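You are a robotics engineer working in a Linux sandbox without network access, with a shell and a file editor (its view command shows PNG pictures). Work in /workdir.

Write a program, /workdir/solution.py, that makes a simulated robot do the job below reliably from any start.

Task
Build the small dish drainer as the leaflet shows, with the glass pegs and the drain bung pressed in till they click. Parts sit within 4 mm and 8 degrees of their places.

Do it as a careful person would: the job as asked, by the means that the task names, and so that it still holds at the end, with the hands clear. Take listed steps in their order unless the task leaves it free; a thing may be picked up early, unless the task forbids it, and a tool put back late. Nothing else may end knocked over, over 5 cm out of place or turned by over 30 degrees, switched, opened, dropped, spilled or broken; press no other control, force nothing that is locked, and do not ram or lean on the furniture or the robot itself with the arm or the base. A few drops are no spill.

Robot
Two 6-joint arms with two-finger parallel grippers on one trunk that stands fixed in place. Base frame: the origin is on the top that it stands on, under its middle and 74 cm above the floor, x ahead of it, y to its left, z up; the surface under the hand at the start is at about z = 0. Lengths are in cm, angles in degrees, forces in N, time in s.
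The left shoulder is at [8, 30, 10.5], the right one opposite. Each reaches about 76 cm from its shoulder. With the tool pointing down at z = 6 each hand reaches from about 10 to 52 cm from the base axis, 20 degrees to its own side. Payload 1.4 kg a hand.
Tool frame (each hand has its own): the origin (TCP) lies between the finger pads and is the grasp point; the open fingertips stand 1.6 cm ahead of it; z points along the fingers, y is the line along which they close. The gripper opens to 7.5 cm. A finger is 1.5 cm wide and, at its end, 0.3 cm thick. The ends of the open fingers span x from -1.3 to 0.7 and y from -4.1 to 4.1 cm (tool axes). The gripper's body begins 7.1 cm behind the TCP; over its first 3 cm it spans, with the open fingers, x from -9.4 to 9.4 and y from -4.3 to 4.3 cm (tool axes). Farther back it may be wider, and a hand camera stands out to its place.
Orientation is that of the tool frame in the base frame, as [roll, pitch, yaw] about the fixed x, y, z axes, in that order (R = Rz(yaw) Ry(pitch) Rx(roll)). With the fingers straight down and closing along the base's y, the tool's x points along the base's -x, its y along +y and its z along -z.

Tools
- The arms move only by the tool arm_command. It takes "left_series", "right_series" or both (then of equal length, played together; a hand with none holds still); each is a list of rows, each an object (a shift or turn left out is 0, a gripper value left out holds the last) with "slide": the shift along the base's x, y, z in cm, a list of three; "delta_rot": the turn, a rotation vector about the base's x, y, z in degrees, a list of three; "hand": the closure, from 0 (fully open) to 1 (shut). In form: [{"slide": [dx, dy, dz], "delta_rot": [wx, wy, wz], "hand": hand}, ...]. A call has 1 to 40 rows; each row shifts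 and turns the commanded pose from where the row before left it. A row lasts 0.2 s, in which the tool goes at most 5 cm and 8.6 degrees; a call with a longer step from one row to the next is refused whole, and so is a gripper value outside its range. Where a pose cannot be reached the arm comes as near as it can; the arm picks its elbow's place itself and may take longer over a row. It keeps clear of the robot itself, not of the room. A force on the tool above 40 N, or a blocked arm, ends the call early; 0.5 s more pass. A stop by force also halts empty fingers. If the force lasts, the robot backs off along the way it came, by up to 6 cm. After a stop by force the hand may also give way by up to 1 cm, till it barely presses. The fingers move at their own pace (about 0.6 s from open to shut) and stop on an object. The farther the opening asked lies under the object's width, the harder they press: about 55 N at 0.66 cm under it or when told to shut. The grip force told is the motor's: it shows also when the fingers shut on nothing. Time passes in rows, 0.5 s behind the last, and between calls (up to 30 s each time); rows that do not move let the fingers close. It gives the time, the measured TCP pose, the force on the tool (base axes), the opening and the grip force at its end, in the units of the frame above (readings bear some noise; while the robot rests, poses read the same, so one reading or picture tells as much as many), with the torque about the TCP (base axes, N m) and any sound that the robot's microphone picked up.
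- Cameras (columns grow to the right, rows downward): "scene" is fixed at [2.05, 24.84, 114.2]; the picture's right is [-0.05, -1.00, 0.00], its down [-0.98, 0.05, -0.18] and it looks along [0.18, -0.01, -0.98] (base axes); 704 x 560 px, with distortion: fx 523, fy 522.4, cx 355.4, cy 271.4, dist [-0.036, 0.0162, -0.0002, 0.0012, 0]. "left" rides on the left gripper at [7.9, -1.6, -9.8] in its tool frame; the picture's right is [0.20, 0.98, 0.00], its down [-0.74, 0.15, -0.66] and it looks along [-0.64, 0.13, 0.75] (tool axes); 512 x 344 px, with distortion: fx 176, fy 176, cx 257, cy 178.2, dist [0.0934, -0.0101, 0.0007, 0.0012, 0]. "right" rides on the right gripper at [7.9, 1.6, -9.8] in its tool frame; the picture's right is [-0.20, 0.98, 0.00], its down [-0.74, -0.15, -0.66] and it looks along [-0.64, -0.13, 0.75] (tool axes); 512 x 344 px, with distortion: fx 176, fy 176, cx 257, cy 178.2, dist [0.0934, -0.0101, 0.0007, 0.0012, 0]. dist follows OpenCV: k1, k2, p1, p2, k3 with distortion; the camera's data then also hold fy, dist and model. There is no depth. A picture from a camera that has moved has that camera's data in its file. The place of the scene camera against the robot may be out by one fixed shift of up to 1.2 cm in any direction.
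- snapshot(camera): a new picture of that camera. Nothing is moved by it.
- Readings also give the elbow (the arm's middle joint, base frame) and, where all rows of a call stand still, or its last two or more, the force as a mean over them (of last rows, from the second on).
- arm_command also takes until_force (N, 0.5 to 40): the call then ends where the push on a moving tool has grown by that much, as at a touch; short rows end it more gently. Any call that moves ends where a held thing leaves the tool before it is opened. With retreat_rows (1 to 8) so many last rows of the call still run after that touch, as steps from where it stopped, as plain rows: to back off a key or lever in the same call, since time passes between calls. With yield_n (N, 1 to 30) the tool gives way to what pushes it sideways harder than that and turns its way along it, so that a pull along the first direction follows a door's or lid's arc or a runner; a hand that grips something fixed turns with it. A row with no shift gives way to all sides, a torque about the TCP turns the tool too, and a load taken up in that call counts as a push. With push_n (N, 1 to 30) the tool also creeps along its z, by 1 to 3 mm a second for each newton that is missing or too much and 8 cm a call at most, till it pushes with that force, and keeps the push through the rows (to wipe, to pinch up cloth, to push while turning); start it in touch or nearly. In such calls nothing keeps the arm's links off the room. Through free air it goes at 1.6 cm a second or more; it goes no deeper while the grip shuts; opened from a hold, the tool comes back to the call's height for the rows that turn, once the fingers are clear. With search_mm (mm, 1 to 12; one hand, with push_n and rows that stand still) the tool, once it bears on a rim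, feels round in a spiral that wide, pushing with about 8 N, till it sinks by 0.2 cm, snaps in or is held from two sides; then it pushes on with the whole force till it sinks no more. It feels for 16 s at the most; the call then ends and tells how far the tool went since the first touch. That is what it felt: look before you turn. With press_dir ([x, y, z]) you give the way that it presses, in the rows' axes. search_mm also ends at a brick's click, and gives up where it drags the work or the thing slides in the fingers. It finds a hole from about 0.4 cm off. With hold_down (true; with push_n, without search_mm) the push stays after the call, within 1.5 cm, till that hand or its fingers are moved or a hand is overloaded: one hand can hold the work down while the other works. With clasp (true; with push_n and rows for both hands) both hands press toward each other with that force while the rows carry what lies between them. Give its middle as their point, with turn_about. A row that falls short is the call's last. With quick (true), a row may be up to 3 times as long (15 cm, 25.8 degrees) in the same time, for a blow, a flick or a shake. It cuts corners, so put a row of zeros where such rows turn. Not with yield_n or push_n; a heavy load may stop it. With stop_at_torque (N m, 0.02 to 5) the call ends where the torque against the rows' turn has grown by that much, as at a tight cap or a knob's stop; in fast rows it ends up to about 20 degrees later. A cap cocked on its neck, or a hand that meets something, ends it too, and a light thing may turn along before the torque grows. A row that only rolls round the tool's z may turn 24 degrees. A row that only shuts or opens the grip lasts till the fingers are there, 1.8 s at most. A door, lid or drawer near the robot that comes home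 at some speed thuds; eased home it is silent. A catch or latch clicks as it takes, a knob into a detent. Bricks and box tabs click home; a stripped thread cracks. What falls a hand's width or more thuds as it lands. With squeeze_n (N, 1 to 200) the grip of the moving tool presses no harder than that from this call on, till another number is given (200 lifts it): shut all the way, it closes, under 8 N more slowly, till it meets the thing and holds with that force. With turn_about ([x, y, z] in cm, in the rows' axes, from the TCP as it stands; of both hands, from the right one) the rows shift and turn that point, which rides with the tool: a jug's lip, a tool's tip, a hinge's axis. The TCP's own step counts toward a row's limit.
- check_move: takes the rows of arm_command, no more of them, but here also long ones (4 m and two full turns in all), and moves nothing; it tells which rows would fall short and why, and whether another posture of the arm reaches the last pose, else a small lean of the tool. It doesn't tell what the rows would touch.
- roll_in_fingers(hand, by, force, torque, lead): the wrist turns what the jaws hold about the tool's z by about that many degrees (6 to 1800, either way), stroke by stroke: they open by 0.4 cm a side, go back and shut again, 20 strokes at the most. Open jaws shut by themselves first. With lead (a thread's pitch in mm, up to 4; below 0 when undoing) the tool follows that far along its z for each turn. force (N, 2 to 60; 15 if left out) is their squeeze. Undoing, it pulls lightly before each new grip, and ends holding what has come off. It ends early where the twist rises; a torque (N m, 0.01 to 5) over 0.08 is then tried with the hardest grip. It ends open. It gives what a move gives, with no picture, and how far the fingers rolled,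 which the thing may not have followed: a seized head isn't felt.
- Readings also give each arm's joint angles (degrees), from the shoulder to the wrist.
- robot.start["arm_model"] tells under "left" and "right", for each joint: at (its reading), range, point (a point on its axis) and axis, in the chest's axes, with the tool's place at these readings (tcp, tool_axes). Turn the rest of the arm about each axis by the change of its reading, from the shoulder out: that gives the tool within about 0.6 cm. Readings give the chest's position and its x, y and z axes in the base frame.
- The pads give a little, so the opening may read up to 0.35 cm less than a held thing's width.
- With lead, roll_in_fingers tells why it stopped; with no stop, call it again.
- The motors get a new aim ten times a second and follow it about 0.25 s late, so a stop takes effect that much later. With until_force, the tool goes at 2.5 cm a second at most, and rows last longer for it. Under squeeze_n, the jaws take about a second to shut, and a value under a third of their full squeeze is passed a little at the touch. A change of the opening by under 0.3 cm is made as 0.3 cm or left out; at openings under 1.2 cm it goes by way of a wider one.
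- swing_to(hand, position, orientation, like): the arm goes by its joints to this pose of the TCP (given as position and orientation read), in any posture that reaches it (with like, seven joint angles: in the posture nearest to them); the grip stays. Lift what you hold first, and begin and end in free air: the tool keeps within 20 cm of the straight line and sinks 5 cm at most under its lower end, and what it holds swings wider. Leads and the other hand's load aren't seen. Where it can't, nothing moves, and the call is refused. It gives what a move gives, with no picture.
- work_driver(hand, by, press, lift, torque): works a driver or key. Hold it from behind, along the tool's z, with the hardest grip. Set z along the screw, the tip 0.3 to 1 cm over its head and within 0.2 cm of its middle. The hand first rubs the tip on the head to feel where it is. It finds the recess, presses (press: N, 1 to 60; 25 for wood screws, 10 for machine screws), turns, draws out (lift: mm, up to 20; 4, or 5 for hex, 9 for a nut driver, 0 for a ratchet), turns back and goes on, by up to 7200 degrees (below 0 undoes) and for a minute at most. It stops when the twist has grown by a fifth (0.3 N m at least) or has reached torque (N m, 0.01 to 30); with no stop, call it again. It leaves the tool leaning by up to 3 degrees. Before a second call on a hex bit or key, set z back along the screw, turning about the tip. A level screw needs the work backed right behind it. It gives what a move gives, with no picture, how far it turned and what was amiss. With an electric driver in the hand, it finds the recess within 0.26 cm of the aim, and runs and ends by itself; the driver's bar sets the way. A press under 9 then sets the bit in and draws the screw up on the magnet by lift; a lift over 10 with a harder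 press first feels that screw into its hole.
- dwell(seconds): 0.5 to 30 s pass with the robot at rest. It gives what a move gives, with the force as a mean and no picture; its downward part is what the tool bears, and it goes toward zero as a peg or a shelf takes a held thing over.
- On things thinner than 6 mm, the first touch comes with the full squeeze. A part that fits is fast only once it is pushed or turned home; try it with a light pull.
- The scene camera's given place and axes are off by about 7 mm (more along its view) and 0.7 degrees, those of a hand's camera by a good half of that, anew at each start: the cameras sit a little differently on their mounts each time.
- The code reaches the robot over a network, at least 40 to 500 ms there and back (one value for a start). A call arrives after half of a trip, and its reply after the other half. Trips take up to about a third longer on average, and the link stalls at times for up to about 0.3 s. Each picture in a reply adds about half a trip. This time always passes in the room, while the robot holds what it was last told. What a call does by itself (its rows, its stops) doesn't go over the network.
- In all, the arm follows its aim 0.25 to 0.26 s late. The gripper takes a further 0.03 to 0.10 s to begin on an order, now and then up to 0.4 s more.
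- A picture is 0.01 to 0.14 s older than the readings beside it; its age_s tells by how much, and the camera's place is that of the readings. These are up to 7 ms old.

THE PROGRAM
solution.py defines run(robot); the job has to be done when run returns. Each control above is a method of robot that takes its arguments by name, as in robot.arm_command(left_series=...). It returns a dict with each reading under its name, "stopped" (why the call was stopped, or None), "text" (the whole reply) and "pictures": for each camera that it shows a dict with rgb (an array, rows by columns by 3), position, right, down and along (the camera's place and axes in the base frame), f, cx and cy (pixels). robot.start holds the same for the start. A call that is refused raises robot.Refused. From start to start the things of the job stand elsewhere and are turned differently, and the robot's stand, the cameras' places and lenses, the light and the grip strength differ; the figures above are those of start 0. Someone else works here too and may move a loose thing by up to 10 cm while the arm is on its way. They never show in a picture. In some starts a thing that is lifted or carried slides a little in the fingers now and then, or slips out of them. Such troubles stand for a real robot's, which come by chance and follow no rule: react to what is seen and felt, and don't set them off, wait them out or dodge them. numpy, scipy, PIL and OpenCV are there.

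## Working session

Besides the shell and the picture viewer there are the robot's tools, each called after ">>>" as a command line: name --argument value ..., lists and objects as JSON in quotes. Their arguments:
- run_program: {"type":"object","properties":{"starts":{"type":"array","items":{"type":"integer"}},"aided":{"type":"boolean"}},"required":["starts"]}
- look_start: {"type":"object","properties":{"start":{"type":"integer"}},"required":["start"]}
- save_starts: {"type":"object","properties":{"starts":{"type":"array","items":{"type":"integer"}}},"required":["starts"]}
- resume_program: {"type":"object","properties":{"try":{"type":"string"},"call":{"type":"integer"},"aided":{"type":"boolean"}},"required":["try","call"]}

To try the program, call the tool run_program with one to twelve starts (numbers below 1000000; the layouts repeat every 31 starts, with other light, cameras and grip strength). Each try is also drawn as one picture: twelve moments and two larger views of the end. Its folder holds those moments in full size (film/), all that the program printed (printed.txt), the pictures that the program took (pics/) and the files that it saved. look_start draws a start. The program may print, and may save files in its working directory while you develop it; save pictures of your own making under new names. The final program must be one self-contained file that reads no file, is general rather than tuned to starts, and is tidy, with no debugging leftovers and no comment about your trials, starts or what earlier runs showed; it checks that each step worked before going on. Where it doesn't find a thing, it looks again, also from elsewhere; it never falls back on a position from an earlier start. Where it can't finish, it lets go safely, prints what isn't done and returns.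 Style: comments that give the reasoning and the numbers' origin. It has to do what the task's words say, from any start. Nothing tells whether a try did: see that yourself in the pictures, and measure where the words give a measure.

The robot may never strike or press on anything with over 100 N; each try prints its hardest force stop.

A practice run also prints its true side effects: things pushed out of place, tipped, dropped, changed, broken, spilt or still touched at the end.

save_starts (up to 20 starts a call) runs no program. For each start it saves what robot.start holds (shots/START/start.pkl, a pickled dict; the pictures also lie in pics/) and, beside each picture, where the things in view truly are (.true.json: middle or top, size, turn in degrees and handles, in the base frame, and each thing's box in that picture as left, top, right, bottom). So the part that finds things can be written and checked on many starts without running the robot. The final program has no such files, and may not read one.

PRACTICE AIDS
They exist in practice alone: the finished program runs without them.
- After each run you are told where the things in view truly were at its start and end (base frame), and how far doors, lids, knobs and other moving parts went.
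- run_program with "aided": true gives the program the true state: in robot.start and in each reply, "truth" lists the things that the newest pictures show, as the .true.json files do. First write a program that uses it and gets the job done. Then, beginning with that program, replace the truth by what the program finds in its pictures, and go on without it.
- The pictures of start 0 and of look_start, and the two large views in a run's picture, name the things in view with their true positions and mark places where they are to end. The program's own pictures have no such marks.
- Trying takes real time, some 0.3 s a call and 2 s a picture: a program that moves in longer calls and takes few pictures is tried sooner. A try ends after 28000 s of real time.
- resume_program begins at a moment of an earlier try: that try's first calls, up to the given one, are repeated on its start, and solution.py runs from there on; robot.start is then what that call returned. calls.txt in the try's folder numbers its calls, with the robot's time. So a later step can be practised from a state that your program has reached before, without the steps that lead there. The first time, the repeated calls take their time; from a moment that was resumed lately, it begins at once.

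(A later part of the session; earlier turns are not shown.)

```bash
cd /workdir; sed -n 520,700p src/8_job.py; cat src/dev.py
```

```text
        self.rise(height, step=1)

    def release(self, part, parent, local):
        part.parent, part.local, part.fallen, self.arm.load = parent, local, False, None
        self.let_go(self.grip.opening, carry(part.pose, part.kind.grains)[:, 2].max() + 1.75)

    def proudness(self, part, local):
        return carry(local, part.kind.feet)[:, 2].max() - self.seat[2, 3]

    def inspect(self, part, T):
        """Whether a part that was let go is down in its seat. Seen from beside the tool pose `T`, a
        part that stands proud shows it; a doubt is settled from the other side."""
        seat, fits = self.seat, []
        TAG[0] = f'placed {part.kind.name}'  #D
        for side in np.array([1, -1]) * np.sign(T[:3, 1] @ self.tray.pose[:3, 0]):
            aside = (7 * side * T[:3, 1] - 3 * T[:3, 0]) * (1, 1, 0)
            view = self.view_from(shifted(T, aside + (OVER_ALL - carry(T, FINGERTIP)[2]) * Z))
            fit = Fit(view, self.scene.outline(view, part),
                      inv(view.camera) @ self.sight_tray(view, part, 2) @ seat,
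                      spread((0.12, 0.12, 0.45), (1, 1.5, 0.7 * (part.kind.repeat > 1))))
            fit.local = seat @ inv(fit.guess) @ fit.pose
            height = self.proudness(part, fit.local)
            say(' placed %.2f %d' % (fit.share, fit.count), fit.step, 'height %.2f' % height)  #D
            if fit.share > 0.5 and height < HANDLING[part.kind].proud:
                return True
            fits.append(fit)
        fit = max(fits, key=lambda fit: fit.share)
        if fit.share <= 0.5:
            raise Fallen(part, 'did not stay in its seat')
        part.local = fit.local
        return False

    def attempt(self, part, seat):
        """One go at a part, from wherever it is; True once it is home."""
        how = HANDLING[part.kind]
        self.use(self.arm)
        for thing in (self.tray, part.root):
            if thing.missing:
                self.search(thing)
        standing = part.parent is self.tray
        if standing and not how.clicks and self.inspect(part, self.toward(part.pose[:3, 3])):
            return True
        if not self.arm.load:
            self.stopover = self.choose(part, seat)
            if not standing:
                self.origin = part.parent, part.local
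            self.failed.append(self.grip)
            self.take(part)
            if self.grip.rough:
                self.extract(part)
            elif not (standing and how.clicks):
                self.lift(how.entry + 1 if standing else how.lift)
            self.failed.pop()
        if self.stopover is not None:
            self.set_down(None, self.stopover)
            return False
        seat = self.seat
        goal = self.gauge(part, seat) if standing and how.clicks else self.insert(part, seat)
        # A hard push needs a nearly upright tool; otherwise the part is taken anew in its seat.
        hard = how.clicks and not self.grip.rough and (standing or self.arm.pose[2, 2] < -np.cos(22 * RAD))
        self.press(part, goal, hard)
        if hard and not self.arm.clicked:
            if part is self.bung:       # it may have tipped between the pads; the table rights it
                self.set_down(*self.origin)
            raise Trouble(f'the {part.kind.name} did not click')
        self.release(part, self.tray, seat)
        return how.clicks and self.arm.clicked or not self.grip.rough and self.inspect(part, self.arm.pose)

    def install(self, part, seat):
        """Bring a part home, starting over from whatever state a trouble leaves."""
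        self.origin, self.seat, self.failed = (part.parent, part.local), seat, []
        for arm in self.arms:
            arm.clicked = False
        for attempt in range(10):
            try:
                say('==', part.kind.name, attempt, CALLS[0])  #D
                if self.attempt(part, seat):
                    self.seated.append(part)
                    return True
                say('NOTE not home')  #D
            except Lost as trouble:
                say('\nTROUBLE', trouble)  #D
                print(f'Leaving it for now: {trouble}.')
                break
            except Trouble as trouble:
                say('\nTROUBLE', trouble)  #D
                VERBOSE[0] = False  #D
                print(f'Starting over: {trouble}.')
                self.withdraw()
        try:
            if self.arm.load:
                self.set_down(*self.origin)
        except Trouble as trouble:
            raise Lost(f'{trouble} while the {part.kind.name} was being put back') from None
        return False

    def set_down(self, parent, local):
        """Let the held part go at this place, once it bears on it. On the bare table it settles in
        its own way, and has to be looked at afterwards."""
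        arm, part = self.arm, self.arm.load
        place = local if parent is None else parent.pose @ local
        TAG[0] = f'set down {part.kind.name}'  #D
        self.travel(shifted(place, 3 * Z) @ inv(part.local))
        arm.land(shifted(place, 1.5 * Z) @ inv(part.local), [self.pivot], 0.3, tries=1)
        self.sink(2.2)
        arm.push(2)
        say(' SET', motion(inv(place) @ arm.pose @ part.local), arm.force)  #D
        self.release(part, parent, local)
        part.fallen = part.missing = parent is None

    def withdraw(self):
        """Out of harm's way, with whatever is held."""
        try:
            if self.arm.load:
                self.rise(OVER_ALL, step=1)
            else:
                self.let_go(self.arm.opening + 1.2, OVER_ALL)
        except Trouble as trouble:
            print(f'Trouble: {trouble}.')

    def fill(self, parts, seats, way):
        """Seat like parts, beginning with the one that lies farthest in this direction. They can take
        each other's seats, so one that gives trouble waits till the others are out of its way."""
        waiting = sorted((part for part in parts if part not in self.seated),
                         key=lambda part: np.inf if part.root.missing else -part.pose[:3, 3] @ way)
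        for part in waiting:
            if part not in self.berths:
                self.berths[part] = seats.pop(0)
            if self.install(part, self.berths[part]):
                continue
            if part.parent is not self.tray:
                seats.insert(0, self.berths.pop(part))
            if len(parts) > 1 and waiting.count(part) < 2:
                waiting.append(part)

    def build(self):
        """The leaflet's steps: parts, their seats, the order of taking them, and what they rest in."""
        self.survey()
        steps = [(self.rails, [flat(-4.5, y, 0, FLOOR) for y in (9, 0)], Y, []),
                 (self.hoops, [flat(x - 4.5, 4.5, 90, FLOOR) for x in HOLES], X, self.rails),
                 ([self.cup], [flat(*FRAME[:2], 0, FLOOR)], X, []),
                 ([self.divider], [flat(*FRAME[:2], 0, FLOOR + 0.4)], X, [self.cup]),
                 (self.pegs, [flat(x, y, 0, FLOOR) for x, y, _ in SOCKETS], -X, []),
                 ([self.bung], [flat(*RING[:2], 0, FLOOR)], X, [])]
        # A part that fell out of reach may be within it once the stands round it are empty.
        for parts, seats, way, needs in steps + steps:
            if all(need in self.seated for need in needs):
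                self.fill(parts, seats, way)


def run(robot):
    robot = Counted(robot)  #D
    job = Job(robot)
    try:
        job.build()
        job.park()
    except Trouble as trouble:
        print(f'Giving up: {trouble}.')
    finally:  #D
        save_log(robot)  #D
    left = [thing.kind.name for thing in job.scene.things
            if thing.kind in HANDLING and thing not in job.seated]
    print(f"Not done: {', '.join(left)}." if left else 'All parts are in their seats.')

# ---- development hooks (not part of the final program)
import pickle, os
np.set_printoptions(precision=2, suppress=True, linewidth=200)
_say = open('say.txt', 'w')
def say(*a, **k): print(*a, **k, file=_say, flush=True)
LOG = []
TAG = ['']
TRUTH = [None]
_view_init = View.__init__
def _logged_view(self, picture, arm):
    _view_init(self, picture, arm)
    self.n = len(LOG)
    LOG.append(dict(pic=dict(picture, rgb=picture['rgb'][:250].copy()) if 0 else picture, side=arm.side, q=self.q, opening=arm.opening, tag=TAG[0], offsets=arm.chain.offsets.copy(),
                    stand=arm.chain.stand.copy(), mount=arm.mount.copy(), fits=[], truth=TRUTH[0], call=CALLS[0],
                    things=[(t.kind.name, t.pose.copy() if t.root.local is not None else None, t.missing, t.parent.kind.name if isinstance(t.parent, Thing) else t.parent and 'arm') for t in JOB[0].scene.things], table=arm.table))
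View.__init__ = _logged_view
_fit_init = Fit.__init__
def _logged_fit(self, view, outline, guess, doubt):
    _fit_init(self, view, outline, guess, doubt)
    if hasattr(view, 'n'): LOG[view.n]['fits'].append(dict(rows=outline, guess=guess, doubt=doubt, pose=self.pose, share=self.share, count=self.count))
Fit.__init__ = _logged_fit
_send = Arm.send
def _logged_send(self, rows, **o):
    r = _send(self, rows, **o)
    extra = [l for l in r['text'].split('\n') if not l.startswith(('left_', 'right_', 'chest', 't:', 'left joints', 'right joints'))]
    T = self.pose
    extra += [f'{k}={v}' for k, v in r.items() if not k.startswith(('left', 'right', 'chest')) and not k.startswith('the left tool went') and k not in ('t', 'text', 'stopped', 'pictures', 'truth')]
    extra = [e for e in extra if not e.startswith('stops so far')]
    if VERBOSE[0] or extra or r['stopped']:
        say(' >%d t%.0f %s p' % (CALLS[0], r['t'], self.side[0]), T[:3, 3], 'z', T[:3, 2], 'F', self.force, 'op', self.opening, o or '', (r['stopped'] or '').split(';')[0], [e for e in extra if not e.startswith('stopped')] or '')
    return r
Arm.send = _logged_send
JOB = [None]
_job_init = Job.__init__
def _logged_job(self, robot):
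    JOB[0] = self; _job_init(self, robot)
Job.__init__ = _logged_job
VERBOSE = [False]
CALLS = [0]
class Counted:
    def __init__(s, r): s.r = r; s.start = r.start; s.Refused = r.Refused; s.truth = {}
    def __getattr__(s, k):
        f = getattr(s.r, k)
        def g(**a):
            CALLS[0] += 1
            r = f(**a)
            if k == 'snapshot': TRUTH[0] = r.get('truth')
            return r
        return g
def save_log(robot):
    pickle.dump(dict(start={k: v for k, v in robot.start.items()}, log=LOG, plans=PLANS, hunts=HUNTS), open('log.pkl', 'wb'))
PLANS, HUNTS = [], []
def _snap(scene, part):
    return dict(things=[(t.kind.name, t.pose.copy() if t.root.local is not None else None, t.fallen) for t in scene.things], part=scene.things.index(part), bare=scene.bare.copy(), n=len(LOG),
                arms={a.side: (a.chain.offsets.copy(), a.chain.stand.copy(), a.q.copy()) for a in JOB[0].arms})
_planner_init = Planner.__init__
def _logged_planner(self, scene, arms, part, seat, failed):
    _planner_init(self, scene, arms, part, seat, failed)
    PLANS.append(dict(_snap(scene, part), seat=seat, order=[(c, a.side) for c, a in arms], failed=[g.pose for g in failed]))
Planner.__init__ = _logged_planner
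_trace = Scene.trace
def _logged_trace(self, views, part, centre, hunches):
    HUNTS.append(dict(_snap(self, part), views=[v.n for v in views], centre=centre, hunches=list(hunches)))
    return _trace(self, views, part, centre, hunches)
Scene.trace = _logged_trace
```

```bash
cd /workdir; cat src/7_plan.py
```

```text
# ---------------------------------------------------------------------------------------------
# How each kind of part is taken and seated
# ---------------------------------------------------------------------------------------------

@functools.cache
def hand_bulk(opening):
    """Points about 1 cm apart over the fingers and the underside of the body and camera."""
    points = list(sheet(9.6, 4.3, -7.1, 1.2))
    for z in np.linspace(1.6, -6.6, 10):
        far = np.interp(-z, (-1.6, -0.8, 3.5, 6.6), (-1.0, -1.2, -5.1, -9.0))
        thick = np.interp(-z, (-1.6, 1.4, 5.3), (0.3, 0.8, 2.5))
        points += itertools.product(np.linspace(0.6, far, 3 + int(-far)),
                                    np.outer((-1, 1), (opening / 2, opening / 2 + thick)).flat, [z])
    return np.array(points)


class Grip:
    """A tool `pose` in a part's frame, the `width` between the pads there, and the `opening` on
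    the way in and out. A `rough` grip is made on a fallen part, wherever that can be reached; it
    may be on a straight `wire`, which runs in that direction."""

    def __init__(self, cost, pose, width, opening, rough=False, wire=0 * Z):
        self.cost, self.pose, self.width, self.opening = cost, pose, width, opening
        self.rough, self.wire = rough, wire

    def way(self, tool):
        """The direction in which the open fingers leave."""
        return -tool[:3, 2] if self.rough else Z


def grips(width, opening, height, yaws, leans, slides=(0,), pad=(0, 0, 0)):
    """The tool's point `pad` comes to lie at `height`, slid toward the camera's side, and the tool
    leans about it. A push on a leaning tool drives the part sideways, so the cost grows with the
    square of the lean."""
    return [Grip((lean / 14) ** 2 + (lean > 0) / 5 + abs(slide - slides[0]),
                 pose(height * Z) @ facing(yaw) @ pose(slide * X, lean * Y) @ pose(-np.array(pad)),
                 width, opening) for yaw, lean, slide in itertools.product(yaws, leans, slides)]


class Handling:
    """A part's `grips`, and the `lift` that frees it from where it stands. Over its seat it meets
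    the rim at height `entry` and is guided from `inside` down. It is home when it looks less than
    `proud` high or, without that, when it clicks. A `stiff` part can be rubbed over the rim till it
    drops in."""

    def __init__(self, grips, lift, entry, inside, proud=-np.inf, stiff=False):
        self.grips, self.lift = sorted(grips, key=lambda grip: grip.cost), lift
        self.entry, self.inside, self.proud, self.stiff = entry, inside, proud, stiff
        self.clicks = proud < 0


ROUND = range(0, 360, 20)
LEANS = (0, -6, -12, -18, -25, -32, -40, -50, 10, 20)     # below 0 is outward, which eases the wrist
HANDLING = {
    rail_kind: Handling(grips(2.2, 3.4, 0.45, (0, 180), (0, 10, -10, 20, -20), (0, 2, -2, 4, -4), 1.6 * Z),
                        2.5, 1.5, 0.8, 0.35, stiff=True),
    # A hoop held by its bar would roll; its bent shoulder lies flat between the pads.
    hoop_kind: Handling(grips(0.5, 2.2, 8.66, (0, 180), LEANS, [4.06], (-0.55, 0, -0.55)),
                        3.2, 1.65, 0.85, 0.7),
    cup_kind: Handling(grips(5.6, 7.3, 6.2, (90, 270), LEANS, (0, 1.5, -1.5)),
                       2.0, 1.15, 0.6, 0.45, stiff=True),
    divider_kind: Handling(grips(0.4, 2.6, 8.7, (0, 180), LEANS, pad=0.5 * Z),
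                           2.4, 8.15, 6.5, 0.45),
    peg_kind: Handling(grips(1.4, 3.2, 9.0, ROUND, LEANS, pad=0.4 * Z),
                       1.8, 1.3, 0.85),
    # Opened less wide than the bung's flange, the fingertips cannot get down beside it.
    bung_kind: Handling(grips(1.4, 2.4, 1.55, ROUND, (0, -10, 10, -20), pad=1.6 * Z)
                        + grips(1.4, 2.4, 1.7, ROUND, (-30, -40), pad=1.6 * Z),
                        2.0, 0.8, 0.55, stiff=True)}

# Where a fallen part can be pinched, the best first: a point, the line along which the pads close
# (for the hoop, that of its wire), and the width.
PINCHES = {
    rail_kind: [((x, 0, 0.9), *across) for x in (0, 3, -3, 6, -6) for across in ((Y, 2.2), (Z, 1.8))],
    hoop_kind: [((x, 0, z), Z, 0.5) for z in (6.3, 4, 1.5) for x in (-LEG, LEG)]
    + [((x, 0, BAR), X, 0.5) for x in (0, -2, 2)],
    cup_kind: [((0, y, z), X, 5.6) for y, z in ((0, 5), (-3.5, 6), (3.5, 6), (0, 1.5))]
    + [((x, y, 7.2), Y, 0.3) for x in (0, -1, 1) for y in (-5.35, 5.35)]
    + [((x, y, 7.2), X, 0.3) for x in (-2.65, 2.65) for y in (-3, 3)],
    divider_kind: [((x, 0, z), *across) for z in (9.2, 7.5, 5, 2)
                   for x, across in ((0, (X, 4.85)), (-1.2, (Y, 0.4)), (1.2, (Y, 0.4)))],
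    peg_kind: [((0, 0, z), Y, 1.5) for z in (8.5, 7, 5.5, 3)],
    bung_kind: [((0, 0, 1.1), Y, 2.75)]}

# The turns (about a level axis) with which a part can be let go on the table, the best first.
# After the first group it stands or topples upright; after the second it lies ready to be righted.
# The slender parts would not stay standing, so they go from a slanted pinch into their seats.
POSTURES = {
    rail_kind: ([0 * X, 30 * X, -30 * X, 38 * X, -38 * X], [90 * X]),
    hoop_kind: ([], [90 * X, -90 * X]),
    cup_kind: ([0 * X], [90 * X, -90 * X, 90 * Y, -90 * Y]),
    divider_kind: ([], [90 * X, -90 * X]),
    peg_kind: ([], [90 * Y, -90 * Y]),
    bung_kind: ([0 * Y, -15 * Y, -27 * Y], [-61 * Y, -119 * Y])}


def upright(T):
    return T[2, 2] > np.cos(15 * RAD)


def resting(kind, turn):
    """The pose of a part that touches the table, turned so, with its middle over the origin."""
    T = pose(turn=turn) @ pose(-kind.middle)
    surface = np.vstack(SOLIDS[kind].pieces) if kind in SOLIDS else mirrored((4.8, WIRE, 0), (4.8, WIRE, 9.4))
    return shifted(T, -carry(T, surface)[:, 2].min() * Z)


def pinches(kind, T):
    """Rough grips on a part at pose `T`. The pads close level, the tool leans about that line by as
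    much as the table lets it, and the fingertip's lower corner passes the point by `depth`."""
    found = []
    for rank, (point, line, width) in enumerate(PINCHES[kind]):
        wire, line = line * (kind is hoop_kind), T[:3, :3] @ line
        closing = np.cross(Z, line) if kind is hoop_kind else line
        if norm(closing[:2]) < (0.5 if kind is hoop_kind else 0.9):
            continue
        closing = unit(closing)
        down = unit(closing[2] * closing - Z)
        for side, lean, depth in itertools.product((-1, 1), (0, 18, -18, 34, -34, 40, -40), (1, 0.55, 0.12, -0.3)):
            if depth > 0 or kind is rail_kind:
                level = pose(turn=turn_of(np.c_[np.cross(side * closing, down), side * closing, down]))
                corner = np.array([-0.2 - 0.8 * np.clip(lean / 18, -1, 1), 0, 1.62])
                tool = shifted(level @ pose(depth * Z, lean * Y) @ pose(-corner), carry(T, point))
                found.append(Grip(0.3 * rank + 1.5 * (1 - depth) + (lean / 40) ** 2, inv(T) @ tool,
                                  width, min(7.5, width + 1.3), True, wire))
    return sorted(found, key=lambda grip: grip.cost)


class Aim:
    """Where a seat may lie beside its pictured place (tray axes). The picture is mostly good to
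    0.15 cm, a part finds its way in from about 0.13 cm, and each miss makes its spot less likely."""
    SPOTS = sheet(0.8, 0.8, 0, 0.04)

    def __init__(self):
        self.odds, self.drift = (1 + (norm(self.SPOTS, axis=1) / 0.15) ** 2) ** -2, np.zeros(3)

    def missed(self, offset, stop=None):
        """The divider also tells what stopped it: the cup's rim (x) or the ribs inside (y)."""
        self.drift += 0.3 * (offset - self.drift - self.best) * (1, 1, 0)
        x, y, _ = np.exp(-((self.SPOTS - offset) / 0.13) ** 2).T
        self.odds *= {None: 1 - 0.7 * x * y, 'rim': 1 - 0.55 * x - 0.25 * x ** 0.4 * y,
                      'ribs': (0.2 + x ** 0.3) * (1 - 0.75 * y ** 1.5)}[stop]

    @property
    def best(self):
        """The likeliest spot, less the arm's drift so far."""
        return self.SPOTS[self.odds.argmax()] - self.drift


class Planner:
    """Chooses the arm, the grip and the pose in which a part is let go. `arms` come with a cost,
    the working one first. Grips that have `failed` on this part count against themselves."""

    def __init__(self, scene, arms, part, seat, failed):
        self.scene, self.arms, self.part, self.failed = scene, arms, part, failed
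        self.goals = [seat @ flat(0, 0, yaw) for yaw in range(0, 360, max(20, part.kind.repeat))]
        self.others = [thing for thing in scene.placed() if thing is not part and not thing.missing]
        self.strange, self.known = scene.strange_ground(), {}

    def room(self, points):
        """From each point to the nearest other thing; distant things are not worked out."""
        middle = points.mean(0)
        reach = norm(points - middle, axis=1).max() + 3
        return np.min([np.full(len(points), 3.0)] + [distance(thing, points) for thing in self.others
                                                     if distance(thing, middle) < reach], axis=0)

    def on_strange_ground(self, points):
        return self.strange[self.scene.cells(points[points[:, 2] < TALLEST])].sum()

    def crowding(self, place, grip):
        """What speaks against the hand's being where it holds the part so at `place`."""
        T, bulk = place @ grip.pose, hand_bulk(grip.opening)
        points = carry(T, bulk)
        if points[:, 2].min() < 0 or T[2, 2] > -0.5:
            return np.inf
        room = np.minimum(self.room(points), self.room(points + 2 * grip.way(T)))
        if grip.rough:      # these fingertips have to come close to whatever the part lies on
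            own = distance(Thing(self.part.kind, None, place), points)
            room = np.minimum(room, points[:, 2]) * (own > 0)
            room += (room > 0.02) * np.clip(bulk[:, 2] / 2 + 0.1, 0, 0.8)
        return np.inf if room.min() <= 0.1 else 8 * max(0, 1 - room.min()) + 0.15 * self.on_strange_ground(points)

    @staticmethod
    def key(arm, T):
        return arm, (T.round(3) + 0).tobytes()

    def strain(self, arm, place, grip, rise):
        """What speaks against holding the part so at `place` and `rise` above it."""
        T = place @ grip.pose
        if self.key(arm, T) not in self.known:
            inward = T[:3, 2] @ unit((arm.shoulder - T[:3, 3]) * (1, 1, 0))
            cost = self.crowding(place, grip) if inward < 0.6 else np.inf
            if cost < np.inf:
                q, miss = arm.chain.solve(T)
                tilt = arm.chain.solve(shifted(T, rise * Z), q, inv(grip.pose)[:3, 3])[1]
                cost += (q[5] / 90) ** 4 + 6 * tilt if miss < 0.05 and tilt < 1.2 else np.inf
            self.known[self.key(arm, T)] = cost
        return self.known[self.key(arm, T)]

    def choose(self, grips, finish, limit=np.inf):
        """The best arm, grip and goal, or None. `finish` gives the best goal for an arm and a grip,
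        and its cost, provided that this is below a bound."""
        part = self.part
        while True:
            best = (limit,)
            for (extra, arm), grip in itertools.product(self.arms, grips):
                cost = extra + grip.cost + 0.7 * sum(np.allclose(old.pose, grip.pose, atol=0.15) for old in self.failed)
                if cost < best[0]:
                    cost += self.strain(arm, part.pose, grip, HANDLING[part.kind].lift)
                if cost < best[0]:
                    rest, goal = finish(arm, grip, best[0] - cost)
                    if cost + rest < best[0]:
                        best = cost + rest, arm, grip, goal
            if len(best) == 1:
                return None
            _, arm, grip, goal = best
            # The working arm would fold away for the other one, so it does not count against that.
            bar = 'would meet' if arm is self.arms[0][1] else "would meet the robot's body"
            barred = [T for T in (part.pose @ grip.pose, goal @ grip.pose) if bar in arm.obstacles(T)]
            if not barred:
                say(' plan %.1f' % best[0], arm.side, 'grip %.1f' % grip.cost, 'axis', (part.pose @ grip.pose)[:3, 2], 'to', goal[:3, 3], goal[:3, 2], (goal @ grip.pose)[:3, 2]) if grip.rough else 0  #D
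                return arm, grip, goal
            say(' BARRED', arm.side, barred[0][:3, 3], barred[0][:3, 2])  #D
            self.known.update((self.key(arm, T), np.inf) for T in barred)

    def seating(self, arm, grip, *_):
        """The cost and the goal of the way round that suits the seat best."""
        rise = HANDLING[self.part.kind].entry + 0.5
        return min(((self.strain(arm, goal, grip, rise), goal) for goal in self.goals),
                   key=lambda option: option[0])

    def to_seat(self):
        kind = self.part.kind
        if upright(self.part.pose):
            return self.choose(HANDLING[kind].grips, self.seating)
        return None if POSTURES[kind][0] else self.choose(pinches(kind, self.part.pose), self.seating, 12)

    def spots(self, arms):
        """Places on the bare table that these arms reach, with a cost for being cramped."""
        ground = self.scene.GROUND
        taken = (self.strange > 0) | (self.room(ground.reshape(-1, 3) + 0.5 * Z) < 1).reshape(self.strange.shape)
        cost = 10 / np.clip(cv2.distanceTransform(np.uint8(~taken), cv2.DIST_L2, 3), 0.1, 8)
        cost[ground[..., 0] < 2] = np.inf       # the robot stands at the table's edge
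        for _, arm in self.arms:                # a hand keeps away from the other arm's shoulder
            cost += 9 * (norm((ground - arm.shoulder)[..., :2], axis=-1) < 24)
        for arm in arms:
            cost += np.maximum(abs(norm((ground - arm.shoulder)[..., :2], axis=-1) - 35) - 7, 0) / 4
        spots = []
        while len(spots) < 10 and cost.min() < 7:
            spots.append((cost.min(), ground.reshape(-1, 3)[cost.argmin()]))
            cost[norm(ground - spots[-1][1], axis=-1) < 7] = np.inf
        return spots

    def to_table(self):
        """Onto the bare table: upright if that can be done, or else lying so that it can."""
        part, kind = self.part, self.part.kind
        nearest = min((arm for _, arm in self.arms), key=lambda arm: norm(arm.shoulder - self.goals[0][:3, 3]))
        spots = {arm: self.spots({arm, nearest}) for _, arm in self.arms}
        standing, lying = ([resting(kind, turn) for turn in turns] for turns in POSTURES[kind])

        def above_table(T, grip):
            tool = T @ grip.pose
            return tool[2, 2] < -0.5 and carry(tool, hand_bulk(grip.opening))[:, 2].min() > 0

        def rights(grip):
            if standing:
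                return any(above_table(T, grip) for T in standing)
            return self.seating(nearest, grip)[0] < 5

        @functools.cache
        def options(arm, lies):
            """Goals with their cost, which includes that of the next grip on the part."""
            found = []
            for rank, T in enumerate(lying if lies else standing):
                after, nexts = (T, [grip for grip in pinches(kind, T) if above_table(T, grip) and rights(grip)]
                                ) if lies else (standing[0], HANDLING[kind].grips)
                for (cost, spot), yaw in itertools.product(spots[arm], range(0, 360, 30)):
                    frame = flat(*spot[:2], yaw)
                    points = carry(frame @ T, kind.grains[::7])
                    if nexts and self.room(points).min() > 1.5 and not self.on_strange_ground(points):
                        found.append((cost + 0.5 * rank * (not lies), frame @ T, frame @ after, nexts[:8], T))
            return sorted(found, key=lambda option: option[0])

        def finish(arm, grip, bound, lies):
            best = (bound, None)
            allowed = [T for T in (lying if lies else standing) if above_table(T, grip)]
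            for cost, goal, after, nexts, T in options(arm, lies) if allowed else ():
                if cost + 0.5 < best[0] and any(T is ok for ok in allowed):
                    cost += self.strain(arm, goal, grip, 3)
                    if cost + 0.5 < best[0]:
                        cost += min(grip.cost + self.strain(nearest, after, grip, 3) for grip in nexts)
                        best = min(best, (cost, goal), key=lambda option: option[0])
            return (np.inf, None) if best[1] is None else best

        grips = HANDLING[kind].grips if upright(part.pose) else pinches(kind, part.pose)
        return (self.choose(grips, functools.partial(finish, lies=False), 16)
                or self.choose(grips, functools.partial(finish, lies=True), 30))

    def way_out(self, grip):
        """The shifts that free the part: straight up, or first sideways from under something."""
        part = self.part
        points = np.vstack([carry(part.pose, part.kind.grains[::3]),
                            carry(part.pose @ grip.pose, hand_bulk(grip.width))[::2]])

        def snags(slide):
            steps = [0.8 * Z + share * slide for share in np.linspace(0, 1, 1 + int(2 * norm(slide)))]
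            steps += [steps[-1] + up * Z for up in np.arange(0.5, 12, 0.5)]
            return sum((self.room(points + step) < 0.3).any() for step in steps) + 0.2 * norm(slide)

        slide = min([0 * X] + [length * way for length in (3, 6, 10) for way in spokes(12)], key=snags)
        return [0.8 * Z, slide, 4 * Z]
```

```bash
cd /workdir; cat src/5_arm.py src/6_calib.py src/1_geom.py
```

```text
# ---------------------------------------------------------------------------------------------
# The arm
# ---------------------------------------------------------------------------------------------

TALLEST = 12.5              # of the things that share the table
OVER_ALL = TALLEST + 1.5
FINGERTIP = np.array([0, 0, 1.65])


class Trouble(Exception):
    """A step did not work; the text says what was seen or felt."""


class Lost(Trouble):
    """Trying again would not help."""


class Missing(Trouble):
    """A thing has to be looked for before the work can go on."""

    def __init__(self, thing, why='is not at its place'):
        super().__init__(f'the {thing.kind.name} {why}')
        thing.missing = True


class Fallen(Missing):
    """A part may now lie anywhere near, and any way up."""

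    def __init__(self, part, why):
        super().__init__(part, why)
        part.parent, part.local, part.fallen = None, part.pose, True


class Arm:
    """One arm with its camera. `told` are the robot's own figures, `chain` the corrected ones."""

    def __init__(self, robot, side):
        start = robot.start
        self.robot, self.side = robot, side
        self.told, self.chain = (Chain(start['arm_model'][side], start['chest position'])
                                 for _ in range(2))
        self.chain.low[2] = 29      # the elbow is stretched at 14 degrees, where moves fall short
        self.note(start)
        self.told_mount = inv(self.told.forward(self.q)) @ camera_of(start['pictures'][side])
        self.mount = self.told_mount
        self.clicked = False
        self.load = None            # the part between the pads, and the opening it was taken at
        self.width = 0
        self.table = None           # the table's colour as this camera sees it

    def note(self, reply):
        def reading(name):
            return np.array(reply[f'{self.side}_{name}'], float)
        turn = Rotation.from_euler('xyz', reading('orientation'), degrees=True)
        read = pose(reading('position'), turn.as_rotvec(degrees=True))
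        self.q = self.told.solve(read, reading('joint angles')[Chain.JOINTS], margin=-5)[0]
        self.opening, self.force = float(reading('opening')), reading('contact_force')
        return reply

    @property
    def pose(self):
        return self.chain.forward(self.q)

    @property
    def shoulder(self):
        return self.chain.points[0]

    def call(self, control, **arguments):
        try:
            reply = getattr(self.robot, control)(**arguments)
        except self.robot.Refused as refusal:
            raise Trouble(f'the robot refused a move ({refusal})') from None
        self.clicked |= 'snap' in str(reply.get('heard'))
        return reply

    def look(self):
        view = View(self.call('snapshot', camera=self.side)['pictures'][self.side], self)
        self.q = view.q
        return view

    def send(self, rows, **options):
        reply = self.note(self.call('arm_command', **{self.side + '_series': rows}, **options))
        if self.load and self.opening < self.width / 2:
            part, self.load = self.load, None
            raise Fallen(part, 'slipped out of the fingers')
        return reply

    def rows(self, path, step=np.inf, swing=np.inf):
        """Rows through these joint vectors, of `step` cm and `swing` degrees at most. They count
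        from the reading, so the soft joints' present lag is made up for."""
        poses, rows = [self.told.forward(q) for q in [self.q, *path]], []
        for a, b in zip(poses, poses[1:]):
            shift, turn = b[:3, 3] - a[:3, 3], turn_of(b[:3, :3] @ a[:3, :3].T)
            count = 1 + int(max(norm(shift) / step, norm(turn) / swing))
            rows += [{'slide': list(shift / count), 'delta_rot': list(turn / count)}] * count
        return rows

    def follow(self, path, step=2.5, rest=2, **options):
        """Pass through these joint vectors; `rest` still rows let the wrist settle."""
        rows = self.rows(path, step, min(8, 3 * step)) + [{}] * rest
        for first in range(0, len(rows), 40):
            reply = self.send(rows[first:first + 40], **options)
            if reply['stopped'] or 'out of reach' in reply['text']:
                break
        return reply

    def move(self, goal, pivot=(0, 0, 0), **options):
        """A straight move, solved every 2 cm."""
        count = 1 + int(norm((goal - self.pose)[:3, 3]) / 2)
        back, path = motion(inv(goal) @ self.pose), [self.q]
        for left in np.linspace(1, 0, count + 1)[1:]:
            path.append(self.chain.solve(goal @ pose(*left * back.reshape(2, 3)), path[-1], pivot, Chain.LAST)[0])
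        return self.follow(path[1:], **options)

    def miss(self, goal, points):
        """How far these tool points are, sideways, from where `goal` has them."""
        return norm((carry(self.pose, points) - carry(goal, points))[:, :2], axis=1).max()

    def land(self, goal, points, play, tries=6):
        """Come to `goal` till these tool points are within `play`. Friction leaves each joint behind
        on the side it came from, and one that reverses costs 2 to 4 mm. So every joint comes in by
        at least a degree, and the way it will go on when the tool sinks. That scatters by 0.6 mm."""
        pivot, chain = np.mean(points, axis=0), self.chain
        q = chain.solve(goal, self.q, pivot, Chain.LAST)[0]
        back = chain.solve(shifted(goal, 1.2 * Z), q, pivot, Chain.LAST)[0] - q
        back = np.where(back < 0, -1, 1) * np.maximum(abs(back), (1, 1, 1, 1.5, 1.5, 1.5))
        back = np.clip(q + back, chain.low + Chain.LAST / 2, chain.high - Chain.LAST / 2) - q
        end = q
        for _ in range(tries):
            self.follow([end + share * back for share in (1, 1, 0.75, 0.5, 0.25, 0)], step=1)
            miss = self.miss(goal, points)
            say(' L%.2f' % miss, end='')  #D
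            if miss < play and abs(carry(self.pose, pivot) - carry(goal, pivot))[2] < 0.25:
                return
            end = q if miss > 0.2 else (q + self.q) / 2     # half of a small miss is only scatter

    def push(self, force, **options):
        return self.send([{}] * 8, push_n=force, press_dir=[0, 0, -1], **options)

    def grip(self, opening, **options):
        return self.send([{'hand': float(np.clip(1 - opening / 7.5, 0, 1))}], **options)

    def climb(self, q, height, pivot):
        """Joints along the way straight up till `pivot` (tool frame) is that high. The wrist
        cannot keep the fingers upright far up, so the tool then leans outward about the pivot."""
        T = self.chain.forward(q)
        rise, path = height - carry(T, pivot)[2], [q]
        count = int(np.ceil(rise / 2))
        for k in range(count):
            path.append(self.chain.solve(shifted(T, rise * (k + 1) / count * Z), path[-1], pivot)[0])
        return path

    def route(self, q, height, pivot):
        """Up to `height`, across by the joints (which keeps them in range), and down to `q`."""
        up, down = self.climb(self.q, height, pivot), self.climb(q, height, pivot)
        a, b = self.chain.forward(up[-1]), self.chain.forward(down[-1])
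        count = 1 + int(max(norm(a[:3, 3] - b[:3, 3]) / 2.3, abs(up[-1] - down[-1]).max() / 6))
        across = [self.climb(between, height, pivot)[-1]
                  for between in np.linspace(up[-1], down[-1], count + 1)[1:-1]]
        return up[1:] + across + down[::-1]

    def obstacles(self, goal):
        """The robot's word on going to `goal` and 6 mm round it; it keeps clear of itself."""
        q = self.chain.solve(goal)[0]
        path = self.route(q, OVER_ALL, FINGERTIP)
        path = path[::-1 - len(path) // 20][::-1]
        path += [self.chain.solve(shifted(goal, 0.6 * (way - Z / 2)), q)[0] for way in spokes(4)]
        return self.call('check_move', **{self.side + '_series': self.rows(path)})['text']


# ---------------------------------------------------------------------------------------------
# Calibration: the readings are off by up to 6 degrees, mostly through fixed joint offsets
# ---------------------------------------------------------------------------------------------

class Calibration:
    """Joint offsets, camera mount, shoulder place and the tray's pose, from views of the tray.

    The first arm fixes the map, so its shoulder may only shift in height; a second arm shifts
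    to agree with the tray as the first one saw it (`tray_known`).
    """

    def __init__(self, arm, tray, tray_known):
        self.arm, self.first_tray, self.sightings = arm, tray, {}
        shift, place = (1.5, (0.1, 0.1, 0.1)) if tray_known else (0.01, (2, 2, 4))
        shoulder = (shift, shift, 0.3, 0.5, 1.0)
        self.mount_doubt = spread(0.35, 0.35, arm.told_mount)
        self.prior = np.diag(np.r_[[2.5] * 6, [1] * 6, shoulder, place] ** -2)
        self.prior[6:12, 6:12] = inv(self.mount_doubt)
        self.x, self.pull = np.zeros(20), np.zeros(20)
        self.solve()

    def apply(self, x):
        arm = self.arm
        arm.chain.offsets = x[:6]
        arm.mount = inv(pose(x[6:9], x[9:12])) @ arm.told_mount
        arm.chain.stand = pose(arm.shoulder + x[12:15], (*x[15:17], 0)) @ pose(-arm.shoulder)
        self.tray = self.first_tray @ flat(*x[17:])

    def misses(self, sightings):
        """How each sighted pose differs from the predicted one, and the slope of that."""
        def at(x):
            self.apply(x)
            return np.array([motion(inv(self.tray) @ view.camera @ seen) for view, seen in sightings])
        nudged = np.stack([at(self.x + 1e-3 * e) for e in np.eye(20)], -1)
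        miss = at(self.x)
        return miss, (nudged - miss[..., None]) / 1e-3

    def solve(self):
        for _ in range(3):
            H, g = self.prior.copy(), self.pull - self.prior @ self.x
            if self.sightings:
                misses = self.misses([(view, fit.pose) for view, fit in self.sightings.items()])
                for fit, miss, J in zip(self.sightings.values(), *misses):
                    W = inv(inv(fit.weight + np.eye(6)) + spread(*WOBBLE, inv(fit.pose)))
                    W = W / max(1, miss @ W @ miss / 15)    # a wrong fit must not drag the rest
                    H, g = H + J.T @ W @ J, g - J.T @ W @ miss
            self.x = self.x + np.linalg.solve(H, g)
        self.doubt = inv(H)
        self.apply(self.x)

    def add_fingers(self, view):
        blinds, view.blinds = view.blinds, []
        fit = Fit(view, finger_outline(view.opening), inv(self.arm.told_mount), self.mount_doubt)
        view.blinds = blinds
        if fit.share > 0.6:
            self.prior[6:12, 6:12] += fit.weight
            self.pull[6:12] += fit.weight @ fit.step
            self.solve()

    def add_tray(self, view, rows):
        guess = inv(view.camera) @ self.tray
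        J = self.misses([(view, guess)])[1][0]
        fit = Fit(view, rows, guess, J @ self.doubt @ J.T + 2 * spread(*WOBBLE, inv(guess)))
        self.sightings.pop(view, None)
        if fit.share > 0.6 and fit.count > 60:
            self.sightings[view] = fit
        self.solve()
        return fit
import functools
import itertools

import cv2
import numpy as np
from numpy.linalg import inv, norm
from scipy.spatial import ConvexHull
from scipy.spatial.transform import Rotation

# ---------------------------------------------------------------------------------------------
# Poses: 4x4 matrices in cm. Small motions are six numbers: a shift and a turn in degrees.
# ---------------------------------------------------------------------------------------------

X, Y, Z = np.eye(3)
RAD = np.pi / 180


def unit(v):
    return v / np.maximum(norm(v, axis=-1, keepdims=True), 1e-9)


def pose(shift=(0, 0, 0), turn=(0, 0, 0)):
    T = np.eye(4)
    T[:3, :3] = cv2.Rodrigues(RAD * np.array(turn, float))[0]
    T[:3, 3] = shift
    return T


def flat(x, y, yaw=0, z=0):
    return pose((x, y, z), yaw * Z)


def turn_of(R):
    return Rotation.from_matrix(R[:3, :3]).as_rotvec(degrees=True)


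def yaw_of(T):
    return np.arctan2(T[1, 0], T[0, 0]) / RAD


def motion(T):
    return np.r_[T[:3, 3], turn_of(T)]


def carry(T, points):
    return np.asarray(points, float) @ T[:3, :3].T + T[:3, 3]


def shifted(T, shift):
    return pose(shift) @ T


def spread(shift, turn, frame=np.eye(4)):
    """Covariance of a small motion that has these deviations along and about `frame`'s axes."""
    R, t = frame[:3, :3], frame[:3, 3]
    A = np.block([[R, RAD * np.cross(t, R.T).T], [np.zeros((3, 3)), R]])
    return A @ np.diag(np.r_[shift * np.ones(3), turn * np.ones(3)] ** 2) @ A.T


def facing(yaw, lean=(0, 0, 0)):
    """Fingers down, the hand camera looking toward `yaw`; then turned by `lean` (base axes)."""
    return pose(turn=lean) @ pose(turn=yaw * Z) @ pose(turn=180 * Y)


class Chain:
    """Kinematics from the arm's own description; `offsets` and `stand` correct it."""
    JOINTS = [0, 1, 3, 4, 5, 6]     # the third of the seven readings belongs to no joint
    # Degrees kept from the stops in planning, and in the corrections that follow. The wrist's
    # pitch works near its stop whenever the fingers point down, and its command runs ahead of it.
    MARGIN = np.array([3, 3, 3, 7, 3, 3])
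    LAST = np.array([0.5, 0.5, 0.5, 3, 0.5, 0.5])

    def __init__(self, model, chest):
        self.home, limits, points, axes = (np.array(model[key], float)[self.JOINTS]
                                           for key in ('at', 'range', 'point', 'axis'))
        self.low, self.high = limits.T
        self.points, self.axes = points + chest, unit(axes)
        self.tool = pose(np.add(model['tcp'], chest), turn_of(np.transpose(model['tool_axes'])))
        self.offsets, self.stand = np.zeros(6), np.eye(4)

    def links(self, q):
        """The tool's pose, and a point and the direction of each joint's axis."""
        T, points, axes = self.stand, [], []
        for point, axis, angle in zip(self.points, self.axes, q + self.offsets - self.home):
            points.append(carry(T, point))
            axes.append(T[:3, :3] @ axis)
            step = pose(turn=angle * axis)
            step[:3, 3] = point - carry(step, point)
            T = T @ step
        return T @ self.tool, np.array(points), np.array(axes)

    def forward(self, q):
        return self.links(q)[0]

    def solve(self, goal, q=None, pivot=(0, 0, 0), margin=MARGIN):
        """Joints for `goal`, and how far they miss it. At a stop the tool leans about `pivot`."""
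        if q is None:
            x, y, _ = goal[:3, 3] - self.points[0]
            q = np.r_[self.axes[0, 2] * np.arctan2(y, x) / RAD, self.home[1:]]
        low, high, aim = self.low + margin, self.high - margin, carry(goal, pivot)
        weight = 0.03               # cm that one degree is worth: the place comes first
        for _ in range(40):
            T, points, axes = self.links(q)
            at = carry(T, pivot)
            off = np.r_[aim - at, turn_of(goal[:3, :3] @ T[:3, :3].T)]
            J = np.vstack([RAD * np.cross(axes, at - points).T, weight * axes.T])
            error = off * np.repeat([1, weight], 3)
            for _ in range(2):
                step = np.linalg.solve(J.T @ J + 2e-5 * np.eye(6), J.T @ error)
                J = J * ~((q <= low) & (step < 0) | (q >= high) & (step > 0))
            if abs(step).max() < 0.005:
                break
            q = np.clip(q + step * min(1, 25 / abs(step).max()), low, high)
        return q, norm(off[:3]) + norm(off[3:]) / 5
```

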